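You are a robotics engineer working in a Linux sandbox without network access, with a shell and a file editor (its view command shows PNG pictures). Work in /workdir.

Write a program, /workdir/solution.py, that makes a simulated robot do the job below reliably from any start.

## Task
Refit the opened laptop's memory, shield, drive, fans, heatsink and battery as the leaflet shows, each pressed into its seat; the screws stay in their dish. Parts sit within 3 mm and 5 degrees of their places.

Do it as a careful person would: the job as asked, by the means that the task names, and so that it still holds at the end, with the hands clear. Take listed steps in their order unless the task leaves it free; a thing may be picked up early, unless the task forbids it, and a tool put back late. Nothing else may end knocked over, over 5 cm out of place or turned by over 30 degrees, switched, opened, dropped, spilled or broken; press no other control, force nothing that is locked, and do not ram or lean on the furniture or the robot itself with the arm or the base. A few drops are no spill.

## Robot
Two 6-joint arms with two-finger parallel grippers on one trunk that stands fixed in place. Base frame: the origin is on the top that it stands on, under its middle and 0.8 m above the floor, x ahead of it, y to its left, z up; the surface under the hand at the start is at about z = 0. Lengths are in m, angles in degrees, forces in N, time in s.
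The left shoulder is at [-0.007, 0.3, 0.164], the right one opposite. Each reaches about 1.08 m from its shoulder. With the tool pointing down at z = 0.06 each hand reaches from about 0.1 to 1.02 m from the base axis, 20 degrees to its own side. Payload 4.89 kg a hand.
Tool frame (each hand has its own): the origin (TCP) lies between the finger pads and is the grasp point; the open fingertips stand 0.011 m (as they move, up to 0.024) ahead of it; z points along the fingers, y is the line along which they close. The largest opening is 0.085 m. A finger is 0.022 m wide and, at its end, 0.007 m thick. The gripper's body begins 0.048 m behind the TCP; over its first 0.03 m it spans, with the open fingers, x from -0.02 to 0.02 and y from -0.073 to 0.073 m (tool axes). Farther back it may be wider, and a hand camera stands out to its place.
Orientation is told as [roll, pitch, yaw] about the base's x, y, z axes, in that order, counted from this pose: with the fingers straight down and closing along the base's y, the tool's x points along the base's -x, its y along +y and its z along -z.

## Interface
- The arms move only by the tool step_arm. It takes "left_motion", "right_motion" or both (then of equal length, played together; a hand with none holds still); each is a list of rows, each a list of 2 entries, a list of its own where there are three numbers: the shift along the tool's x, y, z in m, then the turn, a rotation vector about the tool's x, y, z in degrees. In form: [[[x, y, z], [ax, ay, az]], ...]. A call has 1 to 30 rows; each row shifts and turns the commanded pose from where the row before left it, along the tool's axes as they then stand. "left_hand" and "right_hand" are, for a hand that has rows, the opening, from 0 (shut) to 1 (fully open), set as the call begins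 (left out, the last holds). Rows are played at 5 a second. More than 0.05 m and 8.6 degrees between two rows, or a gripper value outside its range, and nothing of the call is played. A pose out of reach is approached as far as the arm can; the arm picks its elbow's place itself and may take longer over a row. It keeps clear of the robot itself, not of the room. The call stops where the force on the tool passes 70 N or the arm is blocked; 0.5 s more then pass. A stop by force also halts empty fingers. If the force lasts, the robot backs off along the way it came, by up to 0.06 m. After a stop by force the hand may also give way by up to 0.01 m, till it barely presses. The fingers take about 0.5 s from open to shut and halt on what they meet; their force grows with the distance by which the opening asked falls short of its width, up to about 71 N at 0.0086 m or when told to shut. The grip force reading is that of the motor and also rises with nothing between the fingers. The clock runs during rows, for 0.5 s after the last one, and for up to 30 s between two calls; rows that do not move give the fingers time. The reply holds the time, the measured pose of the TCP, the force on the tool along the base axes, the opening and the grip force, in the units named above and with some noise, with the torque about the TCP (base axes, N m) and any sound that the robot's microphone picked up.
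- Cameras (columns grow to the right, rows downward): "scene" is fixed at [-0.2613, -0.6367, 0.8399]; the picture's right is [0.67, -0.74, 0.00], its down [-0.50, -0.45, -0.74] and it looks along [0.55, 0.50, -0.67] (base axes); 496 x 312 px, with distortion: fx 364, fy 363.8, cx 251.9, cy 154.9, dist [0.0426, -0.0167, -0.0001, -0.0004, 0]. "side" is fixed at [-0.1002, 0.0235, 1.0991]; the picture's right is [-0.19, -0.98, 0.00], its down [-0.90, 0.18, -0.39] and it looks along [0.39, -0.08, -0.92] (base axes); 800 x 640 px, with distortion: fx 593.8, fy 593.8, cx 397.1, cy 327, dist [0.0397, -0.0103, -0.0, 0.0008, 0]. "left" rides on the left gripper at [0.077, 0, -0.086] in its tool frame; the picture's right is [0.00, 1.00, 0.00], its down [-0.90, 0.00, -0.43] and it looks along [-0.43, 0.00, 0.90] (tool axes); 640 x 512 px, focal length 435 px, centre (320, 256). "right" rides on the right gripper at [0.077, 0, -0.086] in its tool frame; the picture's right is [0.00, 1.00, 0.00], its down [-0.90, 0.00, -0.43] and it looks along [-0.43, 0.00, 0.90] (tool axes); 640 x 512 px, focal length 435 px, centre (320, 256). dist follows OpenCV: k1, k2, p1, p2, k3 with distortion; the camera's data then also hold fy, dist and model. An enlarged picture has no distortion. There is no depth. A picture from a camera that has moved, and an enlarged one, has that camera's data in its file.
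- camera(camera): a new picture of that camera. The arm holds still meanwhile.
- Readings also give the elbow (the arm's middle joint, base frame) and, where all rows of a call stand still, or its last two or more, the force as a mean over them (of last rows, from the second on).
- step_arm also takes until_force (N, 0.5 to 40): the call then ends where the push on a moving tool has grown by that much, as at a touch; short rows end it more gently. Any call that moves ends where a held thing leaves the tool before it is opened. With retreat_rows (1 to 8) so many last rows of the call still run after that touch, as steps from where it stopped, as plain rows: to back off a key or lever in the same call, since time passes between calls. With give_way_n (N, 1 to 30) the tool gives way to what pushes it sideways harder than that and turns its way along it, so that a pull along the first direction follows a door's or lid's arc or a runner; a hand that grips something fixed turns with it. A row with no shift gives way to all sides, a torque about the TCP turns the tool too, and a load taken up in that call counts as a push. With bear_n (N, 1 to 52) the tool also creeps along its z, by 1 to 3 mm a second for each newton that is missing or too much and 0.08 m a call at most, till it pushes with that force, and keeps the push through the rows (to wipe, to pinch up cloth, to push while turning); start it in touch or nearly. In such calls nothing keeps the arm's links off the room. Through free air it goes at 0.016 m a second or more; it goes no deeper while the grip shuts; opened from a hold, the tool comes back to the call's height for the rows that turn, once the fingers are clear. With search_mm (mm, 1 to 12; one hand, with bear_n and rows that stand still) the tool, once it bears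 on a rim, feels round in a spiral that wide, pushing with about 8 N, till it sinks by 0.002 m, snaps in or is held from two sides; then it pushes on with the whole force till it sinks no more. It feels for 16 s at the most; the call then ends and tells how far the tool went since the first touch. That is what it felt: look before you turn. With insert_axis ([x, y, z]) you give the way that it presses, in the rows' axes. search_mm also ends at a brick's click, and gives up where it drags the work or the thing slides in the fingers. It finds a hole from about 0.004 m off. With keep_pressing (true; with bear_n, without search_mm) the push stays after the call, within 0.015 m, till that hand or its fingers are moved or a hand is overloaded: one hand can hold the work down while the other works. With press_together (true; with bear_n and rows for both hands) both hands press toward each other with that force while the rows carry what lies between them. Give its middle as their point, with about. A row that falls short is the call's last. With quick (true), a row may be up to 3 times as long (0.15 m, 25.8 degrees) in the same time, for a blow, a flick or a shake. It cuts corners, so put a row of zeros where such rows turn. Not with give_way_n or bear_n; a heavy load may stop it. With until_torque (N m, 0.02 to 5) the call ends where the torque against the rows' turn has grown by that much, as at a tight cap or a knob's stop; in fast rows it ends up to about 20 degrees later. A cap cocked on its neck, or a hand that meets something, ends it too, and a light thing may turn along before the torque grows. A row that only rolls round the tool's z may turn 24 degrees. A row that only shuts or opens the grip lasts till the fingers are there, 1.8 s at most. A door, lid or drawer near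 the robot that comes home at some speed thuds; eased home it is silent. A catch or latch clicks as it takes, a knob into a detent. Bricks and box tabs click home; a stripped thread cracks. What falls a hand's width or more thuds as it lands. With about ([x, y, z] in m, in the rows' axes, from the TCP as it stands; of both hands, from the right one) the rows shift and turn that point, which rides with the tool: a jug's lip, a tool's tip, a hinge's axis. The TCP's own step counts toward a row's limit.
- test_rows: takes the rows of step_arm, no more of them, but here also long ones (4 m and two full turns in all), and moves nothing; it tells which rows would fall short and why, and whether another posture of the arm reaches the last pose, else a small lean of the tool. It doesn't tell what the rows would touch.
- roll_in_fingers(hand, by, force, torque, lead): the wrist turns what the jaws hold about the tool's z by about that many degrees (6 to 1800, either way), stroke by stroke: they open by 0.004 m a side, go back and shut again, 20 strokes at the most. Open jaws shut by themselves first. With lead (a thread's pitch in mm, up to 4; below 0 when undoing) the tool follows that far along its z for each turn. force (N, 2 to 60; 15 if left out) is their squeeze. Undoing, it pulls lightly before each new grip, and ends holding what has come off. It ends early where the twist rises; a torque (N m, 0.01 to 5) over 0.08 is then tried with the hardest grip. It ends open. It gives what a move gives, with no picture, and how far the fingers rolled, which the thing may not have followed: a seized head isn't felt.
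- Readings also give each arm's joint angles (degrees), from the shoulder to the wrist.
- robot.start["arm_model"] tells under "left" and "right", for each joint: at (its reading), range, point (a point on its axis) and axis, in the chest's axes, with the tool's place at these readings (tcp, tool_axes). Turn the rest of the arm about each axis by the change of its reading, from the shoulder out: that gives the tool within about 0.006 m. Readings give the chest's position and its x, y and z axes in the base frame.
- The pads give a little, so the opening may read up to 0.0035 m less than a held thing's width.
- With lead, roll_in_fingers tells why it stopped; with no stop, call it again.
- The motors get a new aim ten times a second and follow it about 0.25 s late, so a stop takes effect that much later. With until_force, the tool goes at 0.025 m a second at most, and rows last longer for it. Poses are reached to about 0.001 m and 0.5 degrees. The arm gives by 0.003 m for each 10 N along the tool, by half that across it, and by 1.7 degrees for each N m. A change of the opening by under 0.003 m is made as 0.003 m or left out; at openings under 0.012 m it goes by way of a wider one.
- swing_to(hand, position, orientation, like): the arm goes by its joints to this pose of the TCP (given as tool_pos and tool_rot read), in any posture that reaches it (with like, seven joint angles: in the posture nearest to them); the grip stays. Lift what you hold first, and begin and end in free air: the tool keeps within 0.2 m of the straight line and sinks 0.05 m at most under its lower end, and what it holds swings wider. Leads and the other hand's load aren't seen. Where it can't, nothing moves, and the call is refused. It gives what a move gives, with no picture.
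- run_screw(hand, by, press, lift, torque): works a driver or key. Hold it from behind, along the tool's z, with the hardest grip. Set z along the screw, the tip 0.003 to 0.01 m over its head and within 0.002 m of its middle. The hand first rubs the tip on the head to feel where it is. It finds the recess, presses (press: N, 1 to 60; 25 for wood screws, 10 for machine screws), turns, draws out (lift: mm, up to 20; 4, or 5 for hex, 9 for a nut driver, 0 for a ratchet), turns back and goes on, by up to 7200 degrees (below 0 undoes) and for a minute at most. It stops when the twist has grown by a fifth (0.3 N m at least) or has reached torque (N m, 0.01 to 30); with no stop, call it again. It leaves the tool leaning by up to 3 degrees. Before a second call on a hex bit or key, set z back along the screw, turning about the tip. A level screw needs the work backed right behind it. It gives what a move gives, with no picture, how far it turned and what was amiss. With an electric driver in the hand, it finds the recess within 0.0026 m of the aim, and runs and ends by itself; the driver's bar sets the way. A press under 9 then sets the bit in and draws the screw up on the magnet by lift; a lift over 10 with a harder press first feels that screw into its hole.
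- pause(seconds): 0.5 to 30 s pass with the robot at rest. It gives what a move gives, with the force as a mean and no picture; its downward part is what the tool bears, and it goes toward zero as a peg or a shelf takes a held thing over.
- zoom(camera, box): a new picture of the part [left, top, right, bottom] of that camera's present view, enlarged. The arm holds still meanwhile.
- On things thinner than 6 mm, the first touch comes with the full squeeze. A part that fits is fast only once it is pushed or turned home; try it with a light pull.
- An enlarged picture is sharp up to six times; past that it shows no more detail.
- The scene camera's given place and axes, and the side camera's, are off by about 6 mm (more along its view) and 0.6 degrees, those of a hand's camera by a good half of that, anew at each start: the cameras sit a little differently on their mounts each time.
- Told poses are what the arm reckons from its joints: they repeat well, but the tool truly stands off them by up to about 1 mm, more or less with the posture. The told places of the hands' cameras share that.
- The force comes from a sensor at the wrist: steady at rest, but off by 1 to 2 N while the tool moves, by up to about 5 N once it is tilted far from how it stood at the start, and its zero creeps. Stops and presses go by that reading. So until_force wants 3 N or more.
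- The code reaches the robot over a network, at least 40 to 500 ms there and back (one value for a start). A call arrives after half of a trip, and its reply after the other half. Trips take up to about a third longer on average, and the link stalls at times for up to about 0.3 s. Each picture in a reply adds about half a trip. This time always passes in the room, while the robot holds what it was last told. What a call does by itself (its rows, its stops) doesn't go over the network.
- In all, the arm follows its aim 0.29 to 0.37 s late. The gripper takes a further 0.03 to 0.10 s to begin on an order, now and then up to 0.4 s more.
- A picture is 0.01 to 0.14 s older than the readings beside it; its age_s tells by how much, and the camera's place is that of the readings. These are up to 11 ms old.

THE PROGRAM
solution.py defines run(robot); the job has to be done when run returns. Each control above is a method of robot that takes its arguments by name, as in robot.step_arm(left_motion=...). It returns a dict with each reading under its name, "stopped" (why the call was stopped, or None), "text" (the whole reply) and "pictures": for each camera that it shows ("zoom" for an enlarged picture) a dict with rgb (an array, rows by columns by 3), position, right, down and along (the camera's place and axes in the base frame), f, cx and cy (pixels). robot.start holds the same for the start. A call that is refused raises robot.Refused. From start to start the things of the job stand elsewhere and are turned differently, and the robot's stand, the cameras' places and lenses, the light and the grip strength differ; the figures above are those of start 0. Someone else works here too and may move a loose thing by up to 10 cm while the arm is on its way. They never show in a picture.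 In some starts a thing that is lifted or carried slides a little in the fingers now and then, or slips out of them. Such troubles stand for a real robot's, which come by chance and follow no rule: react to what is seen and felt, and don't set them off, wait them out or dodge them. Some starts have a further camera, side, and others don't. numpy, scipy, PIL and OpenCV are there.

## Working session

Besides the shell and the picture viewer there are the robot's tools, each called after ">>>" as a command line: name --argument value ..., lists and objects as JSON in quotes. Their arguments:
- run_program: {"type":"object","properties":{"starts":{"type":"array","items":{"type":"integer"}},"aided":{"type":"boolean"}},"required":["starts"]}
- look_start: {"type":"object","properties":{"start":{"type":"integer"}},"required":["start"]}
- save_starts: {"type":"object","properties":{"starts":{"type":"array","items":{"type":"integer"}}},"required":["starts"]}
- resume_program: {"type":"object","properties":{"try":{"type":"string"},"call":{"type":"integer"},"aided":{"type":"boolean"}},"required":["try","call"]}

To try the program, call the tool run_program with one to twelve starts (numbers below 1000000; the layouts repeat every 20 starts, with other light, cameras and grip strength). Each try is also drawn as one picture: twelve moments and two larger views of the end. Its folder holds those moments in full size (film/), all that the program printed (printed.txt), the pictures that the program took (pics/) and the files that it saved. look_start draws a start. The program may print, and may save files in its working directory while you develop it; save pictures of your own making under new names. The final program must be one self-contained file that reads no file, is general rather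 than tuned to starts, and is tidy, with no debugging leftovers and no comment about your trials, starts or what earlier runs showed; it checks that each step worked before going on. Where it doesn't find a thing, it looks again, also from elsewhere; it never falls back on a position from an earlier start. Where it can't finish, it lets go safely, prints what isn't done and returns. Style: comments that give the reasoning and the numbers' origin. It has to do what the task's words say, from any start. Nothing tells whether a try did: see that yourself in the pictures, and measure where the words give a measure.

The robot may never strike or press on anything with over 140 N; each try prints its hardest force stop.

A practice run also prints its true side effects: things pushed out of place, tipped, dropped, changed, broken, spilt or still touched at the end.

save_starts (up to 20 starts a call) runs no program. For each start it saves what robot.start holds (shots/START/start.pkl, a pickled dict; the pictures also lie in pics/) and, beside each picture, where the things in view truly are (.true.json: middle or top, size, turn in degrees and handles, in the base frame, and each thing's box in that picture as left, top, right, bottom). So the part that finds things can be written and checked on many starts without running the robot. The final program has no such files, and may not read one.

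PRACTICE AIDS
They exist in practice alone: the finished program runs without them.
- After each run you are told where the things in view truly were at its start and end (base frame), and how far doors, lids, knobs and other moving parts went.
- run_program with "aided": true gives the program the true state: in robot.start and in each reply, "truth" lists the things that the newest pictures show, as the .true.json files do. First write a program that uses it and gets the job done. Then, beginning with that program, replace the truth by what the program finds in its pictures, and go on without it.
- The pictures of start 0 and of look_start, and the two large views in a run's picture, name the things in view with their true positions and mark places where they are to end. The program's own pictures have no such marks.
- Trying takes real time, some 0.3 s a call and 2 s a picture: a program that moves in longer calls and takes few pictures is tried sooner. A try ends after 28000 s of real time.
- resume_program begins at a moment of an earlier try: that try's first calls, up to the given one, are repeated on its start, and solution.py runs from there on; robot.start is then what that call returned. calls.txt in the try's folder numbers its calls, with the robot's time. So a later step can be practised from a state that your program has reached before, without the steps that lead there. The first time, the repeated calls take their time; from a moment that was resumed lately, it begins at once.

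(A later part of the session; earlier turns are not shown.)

>>> run_program --starts '[0,1,2,5,6,7,9,11,12,14,16,18]' --aided true

```text
start 0: the program ran to its end; ended at 36 s after 18 calls; force stops 0; side effects: none; picture: runs/031_start0/film.png
truly, at the start (base frame, m): memory module middle [0.235, 0.12, 0.016], turned -90.0 degrees; memory shield middle [0.17, 0.12, 0.013], turned -90.0 degrees; teal ssd middle [0.203, 0.025, 0.016], turned 0.0 degrees; brown cooling fan middle [0.191, 0.317, 0.018], turned -90.0 degrees; black cooling fan middle [0.195, 0.227, 0.018], turned -90.0 degrees; heatsink middle [0.342, 0.181, 0.016], turned -90.0 degrees; laptop battery middle [0.474, -0.43, 0.005], turned -90.0 degrees; bit magnetiser middle [0.435, -0.021, 0.01], turned -90.0 degrees; laptop leaflet middle [0.584, -0.058, 0.133], turned -90.0 degrees; laptop parts rest middle [0.265, 0.175, 0.008], turned -90.0 degrees; red screwdriver middle [0.33, -0.062, 0.007], turned 98.0 degrees; drive tester middle [0.59, -0.66, 0.012], turned -90.0 degrees; test button middle [0.584, -0.693, 0.026], slid to -0.0 (shut 0.0, open 0.002); red antenna lead middle [0.362, -0.503, 0.045], turned to 150.0 degrees (shut 0.0, open 150.0); drive tester plug middle [0.728, -0.8, 0.15], turned -90.0 degrees; right fan wheel middle [0.203, 0.22, 0.018], turned to -0.0 degrees (shut 0.0, open 360.0)
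truly, at the end (base frame, m): memory module middle [0.235, 0.12, 0.016], turned -90.0 degrees; memory shield middle [0.17, 0.12, 0.013], turned -90.0 degrees; teal ssd middle [0.203, 0.025, 0.016], turned 0.0 degrees; brown cooling fan middle [0.191, 0.317, 0.018], turned -90.0 degrees; black cooling fan middle [0.195, 0.227, 0.018], turned -90.0 degrees; heatsink middle [0.342, 0.181, 0.016], turned -90.0 degrees; laptop battery middle [0.474, -0.43, 0.005], turned -90.0 degrees
truly, parts that move: test button slides from 0 (shut) to 2 (open) mm: -0 at the start, -0 to -0 on the way, -0 at the end; red antenna lead turns from 0 (shut) to 150 (open) degrees: 150 at the start, 150 to 150 on the way, 150 at the end; right fan wheel turns from 0 (shut) to 360 (open) degrees: -0 at the start, -0 to -0 on the way, -0 at the end; spray pump head slides from 0 (shut) to 6 (open) mm: -0 at the start, -0 to -0 on the way, -0 at the end; syringe plunger slides from 0 (shut) to 30 (open) mm: 0 at the start, 0 to 0 on the way, 0 at the end; tweezers leg turns from 0 (shut) to 3 (open) degrees: -0 at the start, -0 to -0 on the way, -0 at the end; white antenna lead turns from 0 (shut) to 150 (open) degrees: 0 at the start, 0 to 0 on the way, 0 at the end; left fan wheel turns from 0 (shut) to 360 (open) degrees: 0 at the start, 0 to 0 on the way, 0 at the end
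 18   35.1 END real 40 s cpu 1 []

start 1: the program ran to its end; ended at 30 s after 18 calls; force stops 0; side effects: none; picture: runs/031_start1/film.png
truly, at the start (base frame, m): memory module middle [0.235, 0.12, 0.016], turned -90.0 degrees; memory shield middle [0.17, 0.12, 0.013], turned -90.0 degrees; teal ssd middle [0.203, 0.025, 0.016], turned 0.0 degrees; brown cooling fan middle [0.191, 0.317, 0.018], turned -90.0 degrees; black cooling fan middle [0.195, 0.227, 0.018], turned -90.0 degrees; heatsink middle [0.342, 0.181, 0.016], turned -90.0 degrees; laptop battery middle [0.474, -0.43, 0.005], turned -90.0 degrees; laptop leaflet middle [0.581, -0.005, 0.133], turned -91.0 degrees; bit magnetiser middle [0.435, -0.021, 0.01], turned -90.0 degrees; red screwdriver middle [0.33, -0.062, 0.007], turned 98.0 degrees; laptop parts rest middle [0.265, 0.175, 0.008], turned -90.0 degrees; touchpad ribbon cable middle [0.338, -0.276, 0.009], turned to -0.0 degrees (shut 0.0, open 50.0); touchpad connector latch middle [0.314, -0.276, 0.012], turned to -0.0 degrees (shut 0.0, open 90.0); keyboard ribbon cable middle [0.338, -0.314, 0.009], turned to -0.0 degrees (shut 0.0, open 50.0); keyboard connector latch middle [0.314, -0.314, 0.012], turned to -0.0 degrees (shut 0.0, open 90.0); audio board ribbon cable middle [0.325, -0.217, 0.01], turned to -0.0 degrees (shut 0.0, open 50.0)
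truly, at the end (base frame, m): memory module middle [0.235, 0.12, 0.016], turned -90.0 degrees; memory shield middle [0.17, 0.12, 0.013], turned -90.0 degrees; teal ssd middle [0.203, 0.025, 0.016], turned 0.0 degrees; brown cooling fan middle [0.191, 0.317, 0.018], turned -90.0 degrees; black cooling fan middle [0.195, 0.227, 0.018], turned -90.0 degrees; heatsink middle [0.342, 0.181, 0.016], turned -90.0 degrees; laptop battery middle [0.474, -0.43, 0.005], turned -90.0 degrees
truly, parts that move: touchpad ribbon cable turns from 0 (shut) to 50 (open) degrees: -0 at the start, -0 to -0 on the way, -0 at the end; touchpad connector latch turns from 0 (shut) to 90 (open) degrees: -0 at the start, -0 to -0 on the way, -0 at the end; keyboard ribbon cable turns from 0 (shut) to 50 (open) degrees: -0 at the start, -0 to -0 on the way, -0 at the end; keyboard connector latch turns from 0 (shut) to 90 (open) degrees: -0 at the start, -0 to -0 on the way, -0 at the end; audio board ribbon cable turns from 0 (shut) to 50 (open) degrees: -0 at the start, -0 to -0 on the way, -0 at the end; backlight connector latch turns from 0 (shut) to 90 (open) degrees: -0 at the start, -0 to -0 on the way, -0 at the end; backlight ribbon cable turns from 0 (shut) to 50 (open) degrees: -0 at the start, -0 to -0 on the way, -0 at the end; right fan wheel turns from 0 (shut) to 360 (open) degrees: -0 at the start, -0 to -0 on the way, -0 at the end
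 18   29.9 END real 34 s cpu 1 []

start 2: the program ran to its end; ended at 37 s after 19 calls; force stops 0; side effects: none; picture: runs/031_start2/film.png
truly, at the start (base frame, m): memory module middle [0.228, 0.734, 0.016], turned -91.0 degrees; memory shield middle [0.163, 0.734, 0.013], turned -91.0 degrees; teal ssd middle [0.196, 0.639, 0.016], turned -1.0 degrees; brown cooling fan middle [0.186, 0.931, 0.018], turned -91.0 degrees; black cooling fan middle [0.189, 0.841, 0.018], turned -91.0 degrees; heatsink middle [0.336, 0.793, 0.016], turned -91.0 degrees; laptop battery middle [0.474, 0.17, 0.005], turned -90.0 degrees; red antenna lead middle [0.363, 0.097, 0.045], turned to 150.0 degrees (shut 0.0, open 150.0); laptop parts rest middle [0.259, 0.788, 0.008], turned -91.0 degrees; left fan wheel middle [0.198, 0.934, 0.018], turned to 0.0 degrees (shut 0.0, open 360.0); right fan wheel middle [0.197, 0.834, 0.018], turned to -0.0 degrees (shut 0.0, open 360.0); nylon spudger middle [0.38, -0.035, 0.003], turned 87.0 degrees; tweezers leg middle [0.313, 0.057, 0.004], turned to -0.0 degrees (shut 0.0, open 3.0); steel tweezers middle [0.323, 0.063, 0.005], turned -90.0 degrees; blue memory module middle [0.385, -0.13, 0.001], turned -95.0 degrees; black ssd middle [0.33, -0.13, 0.001], turned -82.0 degrees
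truly, at the end (base frame, m): memory module middle [0.228, 0.734, 0.016], turned -91.0 degrees; memory shield middle [0.163, 0.734, 0.013], turned -91.0 degrees; teal ssd middle [0.196, 0.639, 0.016], turned -1.0 degrees; brown cooling fan middle [0.186, 0.931, 0.018], turned -91.0 degrees; black cooling fan middle [0.189, 0.841, 0.018], turned -91.0 degrees; heatsink middle [0.336, 0.793, 0.016], turned -91.0 degrees; laptop battery middle [0.474, 0.17, 0.005], turned -90.0 degrees; laptop parts rest middle [0.259, 0.788, 0.008], turned -91.0 degrees; right fan wheel middle [0.197, 0.834, 0.018], turned to -0.0 degrees (shut 0.0, open 360.0); left fan wheel middle [0.198, 0.934, 0.018], turned to 0.0 degrees (shut 0.0, open 360.0); bit magnetiser middle [0.435, 0.579, 0.01], turned -90.0 degrees; red screwdriver middle [0.33, 0.538, 0.007], turned 98.0 degrees; laptop leaflet middle [0.584, 0.562, 0.133], turned -91.0 degrees; white antenna lead middle [0.271, 0.496, 0.005], turned to 0.0 degrees (shut 0.0, open 150.0)
truly, parts that move: red antenna lead turns from 0 (shut) to 150 (open) degrees: 150 at the start, 150 to 150 on the way, 150 at the end; left fan wheel turns from 0 (shut) to 360 (open) degrees: 0 at the start, 0 to 0 on the way, 0 at the end; right fan wheel turns from 0 (shut) to 360 (open) degrees: -0 at the start, -0 to -0 on the way, -0 at the end; tweezers leg turns from 0 (shut) to 3 (open) degrees: -0 at the start, -0 to -0 on the way, -0 at the end; spray pump head slides from 0 (shut) to 6 (open) mm: -0 at the start, -0 to -0 on the way, -0 at the end; syringe plunger slides from 0 (shut) to 30 (open) mm: 0 at the start, 0 to 0 on the way, 0 at the end; usb board connector latch turns from 0 (shut) to 90 (open) degrees: -0 at the start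, -0 to -0 on the way, -0 at the end; usb board ribbon cable turns from 0 (shut) to 50 (open) degrees: -0 at the start, -0 to -0 on the way, -0 at the end
 19   37.2 END real 39 s cpu 1 []

start 5: the program ran to its end; ended at 34 s after 18 calls; force stops 0; side effects: none; picture: runs/031_start5/film.png
truly, at the start (base frame, m): memory module middle [0.235, 0.12, 0.016], turned -90.0 degrees; memory shield middle [0.17, 0.12, 0.013], turned -90.0 degrees; teal ssd middle [0.203, 0.025, 0.016], turned 0.0 degrees; brown cooling fan middle [0.191, 0.317, 0.018], turned -90.0 degrees; black cooling fan middle [0.195, 0.227, 0.018], turned -90.0 degrees; heatsink middle [0.342, 0.181, 0.016], turned -90.0 degrees; laptop battery middle [0.474, -0.43, 0.005], turned -90.0 degrees; bit magnetiser middle [0.435, -0.021, 0.01], turned -90.0 degrees; laptop leaflet middle [0.581, -0.044, 0.133], turned -89.0 degrees; red screwdriver middle [0.33, -0.062, 0.007], turned 98.0 degrees; drive tester middle [0.59, -0.66, 0.012], turned -90.0 degrees; red antenna lead middle [0.362, -0.503, 0.045], turned to 150.0 degrees (shut 0.0, open 150.0); test button middle [0.584, -0.693, 0.026], slid to -0.0 (shut 0.0, open 0.002); laptop parts rest middle [0.265, 0.175, 0.008], turned -90.0 degrees; white antenna lead middle [0.271, -0.104, 0.005], turned to 0.0 degrees (shut 0.0, open 150.0); nylon spudger middle [0.38, -0.635, 0.003], turned 87.0 degrees
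truly, at the end (base frame, m): memory module middle [0.235, 0.12, 0.016], turned -90.0 degrees; memory shield middle [0.17, 0.12, 0.013], turned -90.0 degrees; teal ssd middle [0.203, 0.025, 0.016], turned 0.0 degrees; brown cooling fan middle [0.191, 0.317, 0.018], turned -90.0 degrees; black cooling fan middle [0.195, 0.227, 0.018], turned -90.0 degrees; heatsink middle [0.342, 0.181, 0.016], turned -90.0 degrees; laptop battery middle [0.474, -0.43, 0.005], turned -90.0 degrees
truly, parts that move: red antenna lead turns from 0 (shut) to 150 (open) degrees: 150 at the start, 150 to 150 on the way, 150 at the end; test button slides from 0 (shut) to 2 (open) mm: -0 at the start, -0 to -0 on the way, -0 at the end; white antenna lead turns from 0 (shut) to 150 (open) degrees: 0 at the start, 0 to 0 on the way, 0 at the end; tweezers leg turns from 0 (shut) to 3 (open) degrees: -0 at the start, -0 to -0 on the way, -0 at the end; spray pump head slides from 0 (shut) to 6 (open) mm: -0 at the start, -0 to -0 on the way, -0 at the end; syringe plunger slides from 0 (shut) to 30 (open) mm: 0 at the start, 0 to 0 on the way, 0 at the end; right fan wheel turns from 0 (shut) to 360 (open) degrees: -0 at the start, -0 to -0 on the way, -0 at the end; audio board ribbon cable turns from 0 (shut) to 50 (open) degrees: -0 at the start, -0 to -0 on the way, -0 at the end
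 18   33.1 END real 38 s cpu 1 []

start 6: the program ran to its end; ended at 35 s after 18 calls; force stops 0; side effects: none; picture: runs/031_start6/film.png
truly, at the start (base frame, m): memory module middle [0.235, 0.12, 0.016], turned -90.0 degrees; memory shield middle [0.17, 0.12, 0.013], turned -90.0 degrees; teal ssd middle [0.203, 0.025, 0.016], turned 0.0 degrees; brown cooling fan middle [0.191, 0.317, 0.018], turned -90.0 degrees; black cooling fan middle [0.195, 0.227, 0.018], turned -90.0 degrees; heatsink middle [0.342, 0.181, 0.016], turned -90.0 degrees; laptop battery middle [0.548, -0.434, 0.003], turned 95.0 degrees; red antenna lead middle [0.362, -0.503, 0.045], turned to 150.0 degrees (shut 0.0, open 150.0); keyboard ribbon cable middle [0.338, -0.314, 0.009], turned to -0.0 degrees (shut 0.0, open 50.0); sensor ribbon cable middle [0.327, -0.35, 0.01], turned to -0.0 degrees (shut 0.0, open 50.0); usb board ribbon cable middle [0.331, -0.38, 0.009], turned to -0.0 degrees (shut 0.0, open 50.0); backlight ribbon cable middle [0.326, -0.339, 0.01], turned to -0.0 degrees (shut 0.0, open 50.0); keyboard connector latch middle [0.314, -0.314, 0.012], turned to -0.0 degrees (shut 0.0, open 90.0); touchpad ribbon cable middle [0.338, -0.276, 0.009], turned to -0.0 degrees (shut 0.0, open 50.0); bit magnetiser middle [0.435, -0.021, 0.01], turned -90.0 degrees; laptop lid middle [0.299, -0.3, 0.003], turned to -0.0 degrees (shut 0.0, open 135.0)
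truly, at the end (base frame, m): memory module middle [0.235, 0.12, 0.016], turned -90.0 degrees; memory shield middle [0.17, 0.12, 0.013], turned -90.0 degrees; teal ssd middle [0.203, 0.025, 0.016], turned 0.0 degrees; brown cooling fan middle [0.191, 0.317, 0.018], turned -90.0 degrees; black cooling fan middle [0.195, 0.227, 0.018], turned -90.0 degrees; heatsink middle [0.342, 0.181, 0.016], turned -90.0 degrees; laptop battery middle [0.548, -0.434, 0.003], turned 95.0 degrees
truly, parts that move: red antenna lead turns from 0 (shut) to 150 (open) degrees: 150 at the start, 150 to 150 on the way, 150 at the end; keyboard ribbon cable turns from 0 (shut) to 50 (open) degrees: -0 at the start, -0 to -0 on the way, -0 at the end; sensor ribbon cable turns from 0 (shut) to 50 (open) degrees: -0 at the start, -0 to -0 on the way, -0 at the end; usb board ribbon cable turns from 0 (shut) to 50 (open) degrees: -0 at the start, -0 to -0 on the way, -0 at the end; backlight ribbon cable turns from 0 (shut) to 50 (open) degrees: -0 at the start, -0 to -0 on the way, -0 at the end; keyboard connector latch turns from 0 (shut) to 90 (open) degrees: -0 at the start, -0 to -0 on the way, -0 at the end; touchpad ribbon cable turns from 0 (shut) to 50 (open) degrees: -0 at the start, -0 to -0 on the way, -0 at the end; laptop lid turns from 0 (shut) to 135 (open) degrees: -0 at the start, -0 to -0 on the way, -0 at the end
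 18   34.6 END real 41 s cpu 1 []

start 7: the program ran to its end; ended at 31 s after 18 calls; force stops 0; side effects: none; picture: runs/031_start7/film.png
truly, at the start (base frame, m): memory module middle [0.235, 0.12, 0.016], turned -90.0 degrees; memory shield middle [0.17, 0.12, 0.013], turned -90.0 degrees; teal ssd middle [0.203, 0.025, 0.016], turned 0.0 degrees; brown cooling fan middle [0.191, 0.317, 0.018], turned -90.0 degrees; black cooling fan middle [0.195, 0.227, 0.018], turned -90.0 degrees; heatsink middle [0.342, 0.181, 0.016], turned -90.0 degrees; laptop battery middle [0.474, -0.43, 0.005], turned -90.0 degrees; laptop leaflet middle [0.585, -0.047, 0.133], turned -89.0 degrees; bit magnetiser middle [0.435, -0.021, 0.01], turned -90.0 degrees; red screwdriver middle [0.33, -0.062, 0.007], turned 98.0 degrees; drive tester middle [0.59, -0.66, 0.012], turned -90.0 degrees; laptop parts rest middle [0.265, 0.175, 0.008], turned -90.0 degrees; white antenna lead middle [0.271, -0.104, 0.005], turned to 0.0 degrees (shut 0.0, open 150.0); test button middle [0.584, -0.693, 0.026], slid to -0.0 (shut 0.0, open 0.002); drive tester plug middle [0.728, -0.8, 0.15], turned -90.0 degrees; right fan wheel middle [0.203, 0.22, 0.018], turned to -0.0 degrees (shut 0.0, open 360.0)
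truly, at the end (base frame, m): memory module middle [0.235, 0.12, 0.016], turned -90.0 degrees; memory shield middle [0.17, 0.12, 0.013], turned -90.0 degrees; teal ssd middle [0.203, 0.025, 0.016], turned 0.0 degrees; brown cooling fan middle [0.191, 0.317, 0.018], turned -90.0 degrees; black cooling fan middle [0.195, 0.227, 0.018], turned -90.0 degrees; heatsink middle [0.342, 0.181, 0.016], turned -90.0 degrees; laptop battery middle [0.474, -0.43, 0.005], turned -90.0 degrees
truly, parts that move: white antenna lead turns from 0 (shut) to 150 (open) degrees: 0 at the start, 0 to 0 on the way, 0 at the end; test button slides from 0 (shut) to 2 (open) mm: -0 at the start, -0 to -0 on the way, -0 at the end; right fan wheel turns from 0 (shut) to 360 (open) degrees: -0 at the start, -0 to -0 on the way, -0 at the end; spray pump head slides from 0 (shut) to 6 (open) mm: -0 at the start, -0 to -0 on the way, -0 at the end; syringe plunger slides from 0 (shut) to 30 (open) mm: 0 at the start, 0 to 0 on the way, 0 at the end; tweezers leg turns from 0 (shut) to 3 (open) degrees: -0 at the start, -0 to -0 on the way, -0 at the end; audio board ribbon cable turns from 0 (shut) to 50 (open) degrees: -0 at the start, -0 to -0 on the way, -0 at the end; audio board connector latch turns from 0 (shut) to 90 (open) degrees: -0 at the start, -0 to -0 on the way, -0 at the end
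 18   30.9 END real 36 s cpu 1 []

start 9: the program ran to its end; ended at 31 s after 18 calls; force stops 0; side effects: none; picture: runs/031_start9/film.png
truly, at the start (base frame, m): memory module middle [0.235, 0.12, 0.016], turned -90.0 degrees; memory shield middle [0.17, 0.12, 0.013], turned -90.0 degrees; teal ssd middle [0.203, 0.025, 0.016], turned 0.0 degrees; brown cooling fan middle [0.191, 0.317, 0.018], turned -90.0 degrees; black cooling fan middle [0.195, 0.227, 0.018], turned -90.0 degrees; heatsink middle [0.342, 0.181, 0.016], turned -90.0 degrees; laptop battery middle [0.474, -0.43, 0.005], turned -90.0 degrees; bit magnetiser middle [0.435, -0.021, 0.01], turned -90.0 degrees; laptop leaflet middle [0.581, -0.048, 0.133], turned -92.0 degrees; red screwdriver middle [0.33, -0.062, 0.007], turned 98.0 degrees; touchpad ribbon cable middle [0.338, -0.276, 0.009], turned to -0.0 degrees (shut 0.0, open 50.0); touchpad connector latch middle [0.314, -0.276, 0.012], turned to -0.0 degrees (shut 0.0, open 90.0); audio board ribbon cable middle [0.325, -0.217, 0.01], turned to -0.0 degrees (shut 0.0, open 50.0); audio board connector latch middle [0.314, -0.218, 0.012], turned to -0.0 degrees (shut 0.0, open 90.0); keyboard ribbon cable middle [0.338, -0.314, 0.009], turned to -0.0 degrees (shut 0.0, open 50.0); keyboard connector latch middle [0.314, -0.314, 0.012], turned to -0.0 degrees (shut 0.0, open 90.0)
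truly, at the end (base frame, m): memory module middle [0.235, 0.12, 0.016], turned -90.0 degrees; memory shield middle [0.17, 0.12, 0.013], turned -90.0 degrees; teal ssd middle [0.203, 0.025, 0.016], turned 0.0 degrees; brown cooling fan middle [0.191, 0.317, 0.018], turned -90.0 degrees; black cooling fan middle [0.195, 0.227, 0.018], turned -90.0 degrees; heatsink middle [0.342, 0.181, 0.016], turned -90.0 degrees; laptop battery middle [0.474, -0.43, 0.005], turned -90.0 degrees
truly, parts that move: touchpad ribbon cable turns from 0 (shut) to 50 (open) degrees: -0 at the start, -0 to -0 on the way, -0 at the end; touchpad connector latch turns from 0 (shut) to 90 (open) degrees: -0 at the start, -0 to -0 on the way, -0 at the end; audio board ribbon cable turns from 0 (shut) to 50 (open) degrees: -0 at the start, -0 to -0 on the way, -0 at the end; audio board connector latch turns from 0 (shut) to 90 (open) degrees: -0 at the start, -0 to -0 on the way, -0 at the end; keyboard ribbon cable turns from 0 (shut) to 50 (open) degrees: -0 at the start, -0 to -0 on the way, -0 at the end; keyboard connector latch turns from 0 (shut) to 90 (open) degrees: -0 at the start, -0 to -0 on the way, -0 at the end; backlight connector latch turns from 0 (shut) to 90 (open) degrees: -0 at the start, -0 to -0 on the way, -0 at the end; backlight ribbon cable turns from 0 (shut) to 50 (open) degrees: -0 at the start, -0 to -0 on the way, -0 at the end
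 18   31.1 END real 35 s cpu 1 []

start 11: the program ran to its end; ended at 31 s after 18 calls; force stops 0; side effects: none; picture: runs/031_start11/film.png
truly, at the start (base frame, m): memory module middle [0.228, 0.118, 0.016], turned -90.0 degrees; memory shield middle [0.163, 0.118, 0.013], turned -90.0 degrees; teal ssd middle [0.196, 0.023, 0.016], turned 0.0 degrees; brown cooling fan middle [0.185, 0.315, 0.018], turned -90.0 degrees; black cooling fan middle [0.188, 0.225, 0.018], turned -90.0 degrees; heatsink middle [0.336, 0.178, 0.016], turned -90.0 degrees; laptop battery middle [0.474, -0.43, 0.005], turned -90.0 degrees; drive tester middle [0.59, -0.66, 0.012], turned -90.0 degrees; bit magnetiser middle [0.435, -0.021, 0.01], turned -90.0 degrees; laptop leaflet middle [0.581, -0.032, 0.133], turned -89.0 degrees; test button middle [0.584, -0.693, 0.026], slid to -0.0 (shut 0.0, open 0.002); red screwdriver middle [0.33, -0.062, 0.007], turned 98.0 degrees; laptop parts rest middle [0.258, 0.173, 0.008], turned -90.0 degrees; red antenna lead middle [0.362, -0.503, 0.045], turned to 150.0 degrees (shut 0.0, open 150.0); white antenna lead middle [0.271, -0.104, 0.005], turned to 0.0 degrees (shut 0.0, open 150.0); drive tester cord middle [0.696, -0.758, 0.026]
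truly, at the end (base frame, m): memory module middle [0.228, 0.118, 0.016], turned -90.0 degrees; memory shield middle [0.163, 0.118, 0.013], turned -90.0 degrees; teal ssd middle [0.196, 0.023, 0.016], turned 0.0 degrees; brown cooling fan middle [0.185, 0.315, 0.018], turned -90.0 degrees; black cooling fan middle [0.188, 0.225, 0.018], turned -90.0 degrees; heatsink middle [0.336, 0.178, 0.016], turned -90.0 degrees; laptop battery middle [0.474, -0.43, 0.005], turned -90.0 degrees
truly, parts that move: test button slides from 0 (shut) to 2 (open) mm: -0 at the start, -0 to -0 on the way, -0 at the end; red antenna lead turns from 0 (shut) to 150 (open) degrees: 150 at the start, 150 to 150 on the way, 150 at the end; white antenna lead turns from 0 (shut) to 150 (open) degrees: 0 at the start, 0 to 0 on the way, 0 at the end; spray pump head slides from 0 (shut) to 6 (open) mm: -0 at the start, -0 to -0 on the way, -0 at the end; syringe plunger slides from 0 (shut) to 30 (open) mm: 0 at the start, 0 to 0 on the way, 0 at the end; right fan wheel turns from 0 (shut) to 360 (open) degrees: -0 at the start, -0 to -0 on the way, -0 at the end; audio board ribbon cable turns from 0 (shut) to 50 (open) degrees: -0 at the start, -0 to -0 on the way, -0 at the end; left fan wheel turns from 0 (shut) to 360 (open) degrees: 0 at the start, 0 to 0 on the way, 0 at the end
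 18   30.9 END real 38 s cpu 1 []

start 12: the program ran to its end; ended at 39 s after 18 calls; force stops 0; side effects: none; picture: runs/031_start12/film.png
truly, at the start (base frame, m): memory module middle [0.281, 0.48, 0.016], turned -89.0 degrees; memory shield middle [0.216, 0.479, 0.013], turned -89.0 degrees; teal ssd middle [0.251, 0.385, 0.016], turned 1.0 degrees; brown cooling fan middle [0.233, 0.677, 0.018], turned -89.0 degrees; black cooling fan middle [0.239, 0.586, 0.018], turned -89.0 degrees; heatsink middle [0.387, 0.543, 0.016], turned -89.0 degrees; laptop battery middle [0.524, -0.08, 0.005], turned -90.0 degrees; keyboard connector latch middle [0.365, 0.036, 0.012], turned to -0.0 degrees (shut 0.0, open 90.0); touchpad connector latch middle [0.364, 0.074, 0.012], turned to -0.0 degrees (shut 0.0, open 90.0); keyboard ribbon cable middle [0.388, 0.036, 0.009], turned to -0.0 degrees (shut 0.0, open 50.0); touchpad ribbon cable middle [0.388, 0.073, 0.009], turned to -0.0 degrees (shut 0.0, open 50.0); backlight ribbon cable middle [0.376, 0.011, 0.01], turned to -0.0 degrees (shut 0.0, open 50.0); sensor ribbon cable middle [0.377, 0.0, 0.01], turned to -0.0 degrees (shut 0.0, open 50.0); opened laptop middle [0.348, 0.05, 0.012], turned -90.0 degrees; usb board connector latch middle [0.364, -0.029, 0.012], turned to -0.0 degrees (shut 0.0, open 90.0); laptop lid middle [0.349, 0.05, 0.003], turned to -0.0 degrees (shut 0.0, open 135.0)
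truly, at the end (base frame, m): memory module middle [0.281, 0.48, 0.016], turned -89.0 degrees; memory shield middle [0.216, 0.479, 0.013], turned -89.0 degrees; brown cooling fan middle [0.233, 0.677, 0.018], turned -89.0 degrees; black cooling fan middle [0.239, 0.586, 0.018], turned -89.0 degrees; heatsink middle [0.387, 0.543, 0.016], turned -89.0 degrees; laptop battery middle [0.524, -0.08, 0.005], turned -90.0 degrees; left fan wheel middle [0.245, 0.68, 0.018], turned to 0.0 degrees (shut 0.0, open 360.0); right fan wheel middle [0.247, 0.58, 0.018], turned to -0.0 degrees (shut 0.0, open 360.0); laptop parts rest middle [0.31, 0.536, 0.008], turned -89.0 degrees
truly, parts that move: keyboard connector latch turns from 0 (shut) to 90 (open) degrees: -0 at the start, -0 to -0 on the way, -0 at the end; touchpad connector latch turns from 0 (shut) to 90 (open) degrees: -0 at the start, -0 to -0 on the way, -0 at the end; keyboard ribbon cable turns from 0 (shut) to 50 (open) degrees: -0 at the start, -0 to -0 on the way, -0 at the end; touchpad ribbon cable turns from 0 (shut) to 50 (open) degrees: -0 at the start, -0 to -0 on the way, -0 at the end; backlight ribbon cable turns from 0 (shut) to 50 (open) degrees: -0 at the start, -0 to -0 on the way, -0 at the end; sensor ribbon cable turns from 0 (shut) to 50 (open) degrees: -0 at the start, -0 to -0 on the way, -0 at the end; usb board connector latch turns from 0 (shut) to 90 (open) degrees: -0 at the start, -0 to -0 on the way, -0 at the end; laptop lid turns from 0 (shut) to 135 (open) degrees: -0 at the start, -0 to -0 on the way, -0 at the end
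 18   38.5 END real 43 s cpu 1 []

start 14: the program ran to its end; ended at 39 s after 18 calls; force stops 0; side effects: none; picture: runs/031_start14/film.png
truly, at the start (base frame, m): memory module middle [0.282, 0.471, 0.016], turned -89.0 degrees; memory shield middle [0.217, 0.47, 0.013], turned -89.0 degrees; teal ssd middle [0.252, 0.376, 0.016], turned 1.0 degrees; brown cooling fan middle [0.235, 0.668, 0.018], turned -89.0 degrees; black cooling fan middle [0.24, 0.577, 0.018], turned -89.0 degrees; heatsink middle [0.388, 0.534, 0.016], turned -89.0 degrees; laptop battery middle [0.524, -0.08, 0.005], turned -90.0 degrees; touchpad connector latch middle [0.364, 0.074, 0.012], turned to -0.0 degrees (shut 0.0, open 90.0); keyboard connector latch middle [0.364, 0.036, 0.012], turned to -0.0 degrees (shut 0.0, open 90.0); touchpad ribbon cable middle [0.388, 0.074, 0.009], turned to -0.0 degrees (shut 0.0, open 50.0); keyboard ribbon cable middle [0.388, 0.036, 0.009], turned to -0.0 degrees (shut 0.0, open 50.0); backlight connector latch middle [0.365, 0.011, 0.012], turned to -0.0 degrees (shut 0.0, open 90.0); backlight ribbon cable middle [0.376, 0.011, 0.01], turned to -0.0 degrees (shut 0.0, open 50.0); sensor connector latch middle [0.365, 0.0, 0.012], turned to -0.0 degrees (shut 0.0, open 90.0); opened laptop middle [0.348, 0.05, 0.012], turned -90.0 degrees; sensor ribbon cable middle [0.377, 0.0, 0.01], turned to -0.0 degrees (shut 0.0, open 50.0)
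truly, at the end (base frame, m): memory module middle [0.282, 0.471, 0.016], turned -89.0 degrees; memory shield middle [0.217, 0.47, 0.013], turned -89.0 degrees; teal ssd middle [0.252, 0.376, 0.016], turned 1.0 degrees; brown cooling fan middle [0.235, 0.668, 0.018], turned -89.0 degrees; black cooling fan middle [0.24, 0.577, 0.018], turned -89.0 degrees; heatsink middle [0.388, 0.534, 0.016], turned -89.0 degrees; laptop battery middle [0.524, -0.08, 0.005], turned -90.0 degrees; left fan wheel middle [0.247, 0.671, 0.018], turned to 0.0 degrees (shut 0.0, open 360.0); right fan wheel middle [0.248, 0.571, 0.018], turned to -0.0 degrees (shut 0.0, open 360.0); laptop parts rest middle [0.311, 0.527, 0.008], turned -89.0 degrees
truly, parts that move: touchpad connector latch turns from 0 (shut) to 90 (open) degrees: -0 at the start, -0 to -0 on the way, -0 at the end; keyboard connector latch turns from 0 (shut) to 90 (open) degrees: -0 at the start, -0 to -0 on the way, -0 at the end; touchpad ribbon cable turns from 0 (shut) to 50 (open) degrees: -0 at the start, -0 to -0 on the way, -0 at the end; keyboard ribbon cable turns from 0 (shut) to 50 (open) degrees: -0 at the start, -0 to -0 on the way, -0 at the end; backlight connector latch turns from 0 (shut) to 90 (open) degrees: -0 at the start, -0 to -0 on the way, -0 at the end; backlight ribbon cable turns from 0 (shut) to 50 (open) degrees: -0 at the start, -0 to -0 on the way, -0 at the end; sensor connector latch turns from 0 (shut) to 90 (open) degrees: -0 at the start, -0 to -0 on the way, -0 at the end; sensor ribbon cable turns from 0 (shut) to 50 (open) degrees: -0 at the start, -0 to -0 on the way, -0 at the end
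 18   38.3 END real 44 s cpu 1 []

start 16: the program ran to its end; ended at 31 s after 18 calls; force stops 0; side effects: none; picture: runs/031_start16/film.png
truly, at the start (base frame, m): memory module middle [0.228, 0.132, 0.016], turned -91.0 degrees; memory shield middle [0.163, 0.133, 0.013], turned -91.0 degrees; teal ssd middle [0.195, 0.037, 0.016], turned -1.0 degrees; brown cooling fan middle [0.187, 0.329, 0.018], turned -91.0 degrees; black cooling fan middle [0.19, 0.239, 0.018], turned -91.0 degrees; heatsink middle [0.336, 0.191, 0.016], turned -91.0 degrees; laptop battery middle [0.552, -0.442, 0.003], turned 119.0 degrees; touchpad ribbon cable middle [0.338, -0.276, 0.009], turned to -0.0 degrees (shut 0.0, open 50.0); touchpad connector latch middle [0.314, -0.276, 0.012], turned to -0.0 degrees (shut 0.0, open 90.0); keyboard ribbon cable middle [0.338, -0.314, 0.009], turned to -0.0 degrees (shut 0.0, open 50.0); keyboard connector latch middle [0.314, -0.314, 0.012], turned to -0.0 degrees (shut 0.0, open 90.0); audio board ribbon cable middle [0.325, -0.217, 0.01], turned to -0.0 degrees (shut 0.0, open 50.0); audio board connector latch middle [0.314, -0.218, 0.012], turned to -0.0 degrees (shut 0.0, open 90.0); backlight ribbon cable middle [0.326, -0.339, 0.01], turned to -0.0 degrees (shut 0.0, open 50.0); backlight connector latch middle [0.315, -0.339, 0.012], turned to -0.0 degrees (shut 0.0, open 90.0); sensor ribbon cable middle [0.327, -0.35, 0.01], turned to -0.0 degrees (shut 0.0, open 50.0)
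truly, at the end (base frame, m): memory module middle [0.228, 0.132, 0.016], turned -91.0 degrees; memory shield middle [0.163, 0.133, 0.013], turned -91.0 degrees; teal ssd middle [0.195, 0.037, 0.016], turned -1.0 degrees; brown cooling fan middle [0.187, 0.329, 0.018], turned -91.0 degrees; black cooling fan middle [0.19, 0.239, 0.018], turned -91.0 degrees; heatsink middle [0.336, 0.191, 0.016], turned -91.0 degrees; laptop battery middle [0.552, -0.442, 0.003], turned 119.0 degrees
truly, parts that move: touchpad ribbon cable turns from 0 (shut) to 50 (open) degrees: -0 at the start, -0 to -0 on the way, -0 at the end; touchpad connector latch turns from 0 (shut) to 90 (open) degrees: -0 at the start, -0 to -0 on the way, -0 at the end; keyboard ribbon cable turns from 0 (shut) to 50 (open) degrees: -0 at the start, -0 to -0 on the way, -0 at the end; keyboard connector latch turns from 0 (shut) to 90 (open) degrees: -0 at the start, -0 to -0 on the way, -0 at the end; audio board ribbon cable turns from 0 (shut) to 50 (open) degrees: -0 at the start, -0 to -0 on the way, -0 at the end; audio board connector latch turns from 0 (shut) to 90 (open) degrees: -0 at the start, -0 to -0 on the way, -0 at the end; backlight ribbon cable turns from 0 (shut) to 50 (open) degrees: -0 at the start, -0 to -0 on the way, -0 at the end; backlight connector latch turns from 0 (shut) to 90 (open) degrees: -0 at the start, -0 to -0 on the way, -0 at the end
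 18   30.4 END real 33 s cpu 1 []

start 18: the program ran to its end; ended at 40 s after 19 calls; force stops 0; side effects: none; picture: runs/031_start18/film.png
truly, at the start (base frame, m): memory module middle [0.227, 0.735, 0.016], turned -92.0 degrees; memory shield middle [0.162, 0.738, 0.013], turned -92.0 degrees; teal ssd middle [0.191, 0.642, 0.016], turned -2.0 degrees; brown cooling fan middle [0.19, 0.934, 0.018], turned -92.0 degrees; black cooling fan middle [0.191, 0.843, 0.018], turned -92.0 degrees; heatsink middle [0.336, 0.792, 0.016], turned -92.0 degrees; laptop battery middle [0.474, 0.17, 0.005], turned -90.0 degrees; red antenna lead middle [0.363, 0.097, 0.045], turned to 150.0 degrees (shut 0.0, open 150.0); tweezers leg middle [0.313, 0.057, 0.004], turned to -0.0 degrees (shut 0.0, open 3.0); steel tweezers middle [0.323, 0.063, 0.005], turned -90.0 degrees; nylon spudger middle [0.38, -0.035, 0.003], turned 87.0 degrees; left fan wheel middle [0.202, 0.936, 0.018], turned to 0.0 degrees (shut 0.0, open 360.0); laptop parts rest middle [0.259, 0.789, 0.008], turned -92.0 degrees; right fan wheel middle [0.198, 0.836, 0.018], turned to -0.0 degrees (shut 0.0, open 360.0); usb board ribbon cable middle [0.331, 0.22, 0.009], turned to -0.0 degrees (shut 0.0, open 50.0); usb board connector latch middle [0.314, 0.221, 0.012], turned to -0.0 degrees (shut 0.0, open 90.0)
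truly, at the end (base frame, m): memory module middle [0.227, 0.735, 0.016], turned -92.0 degrees; memory shield middle [0.162, 0.738, 0.013], turned -92.0 degrees; teal ssd middle [0.191, 0.642, 0.016], turned -2.0 degrees; brown cooling fan middle [0.19, 0.934, 0.018], turned -92.0 degrees; black cooling fan middle [0.191, 0.843, 0.018], turned -92.0 degrees; heatsink middle [0.336, 0.792, 0.016], turned -92.0 degrees; laptop battery middle [0.474, 0.17, 0.005], turned -90.0 degrees; laptop parts rest middle [0.259, 0.789, 0.008], turned -92.0 degrees; right fan wheel middle [0.198, 0.836, 0.018], turned to -0.0 degrees (shut 0.0, open 360.0); left fan wheel middle [0.202, 0.936, 0.018], turned to 0.0 degrees (shut 0.0, open 360.0); bit magnetiser middle [0.435, 0.579, 0.01], turned -90.0 degrees; red screwdriver middle [0.33, 0.538, 0.007], turned 98.0 degrees; laptop leaflet middle [0.578, 0.557, 0.133], turned -90.0 degrees; white antenna lead middle [0.271, 0.496, 0.005], turned to 0.0 degrees (shut 0.0, open 150.0)
truly, parts that move: red antenna lead turns from 0 (shut) to 150 (open) degrees: 150 at the start, 150 to 150 on the way, 150 at the end; tweezers leg turns from 0 (shut) to 3 (open) degrees: -0 at the start, -0 to -0 on the way, -0 at the end; left fan wheel turns from 0 (shut) to 360 (open) degrees: 0 at the start, 0 to 0 on the way, 0 at the end; right fan wheel turns from 0 (shut) to 360 (open) degrees: -0 at the start, -0 to -0 on the way, -0 at the end; usb board ribbon cable turns from 0 (shut) to 50 (open) degrees: -0 at the start, -0 to -0 on the way, -0 at the end; usb board connector latch turns from 0 (shut) to 90 (open) degrees: -0 at the start, -0 to -0 on the way, -0 at the end; spray pump head slides from 0 (shut) to 6 (open) mm: -0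 at the start, -0 to -0 on the way, -0 at the end; syringe plunger slides from 0 (shut) to 30 (open) mm: 0 at the start, 0 to 0 on the way, 0 at the end
 19   39.6 END real 41 s cpu 1 []
```

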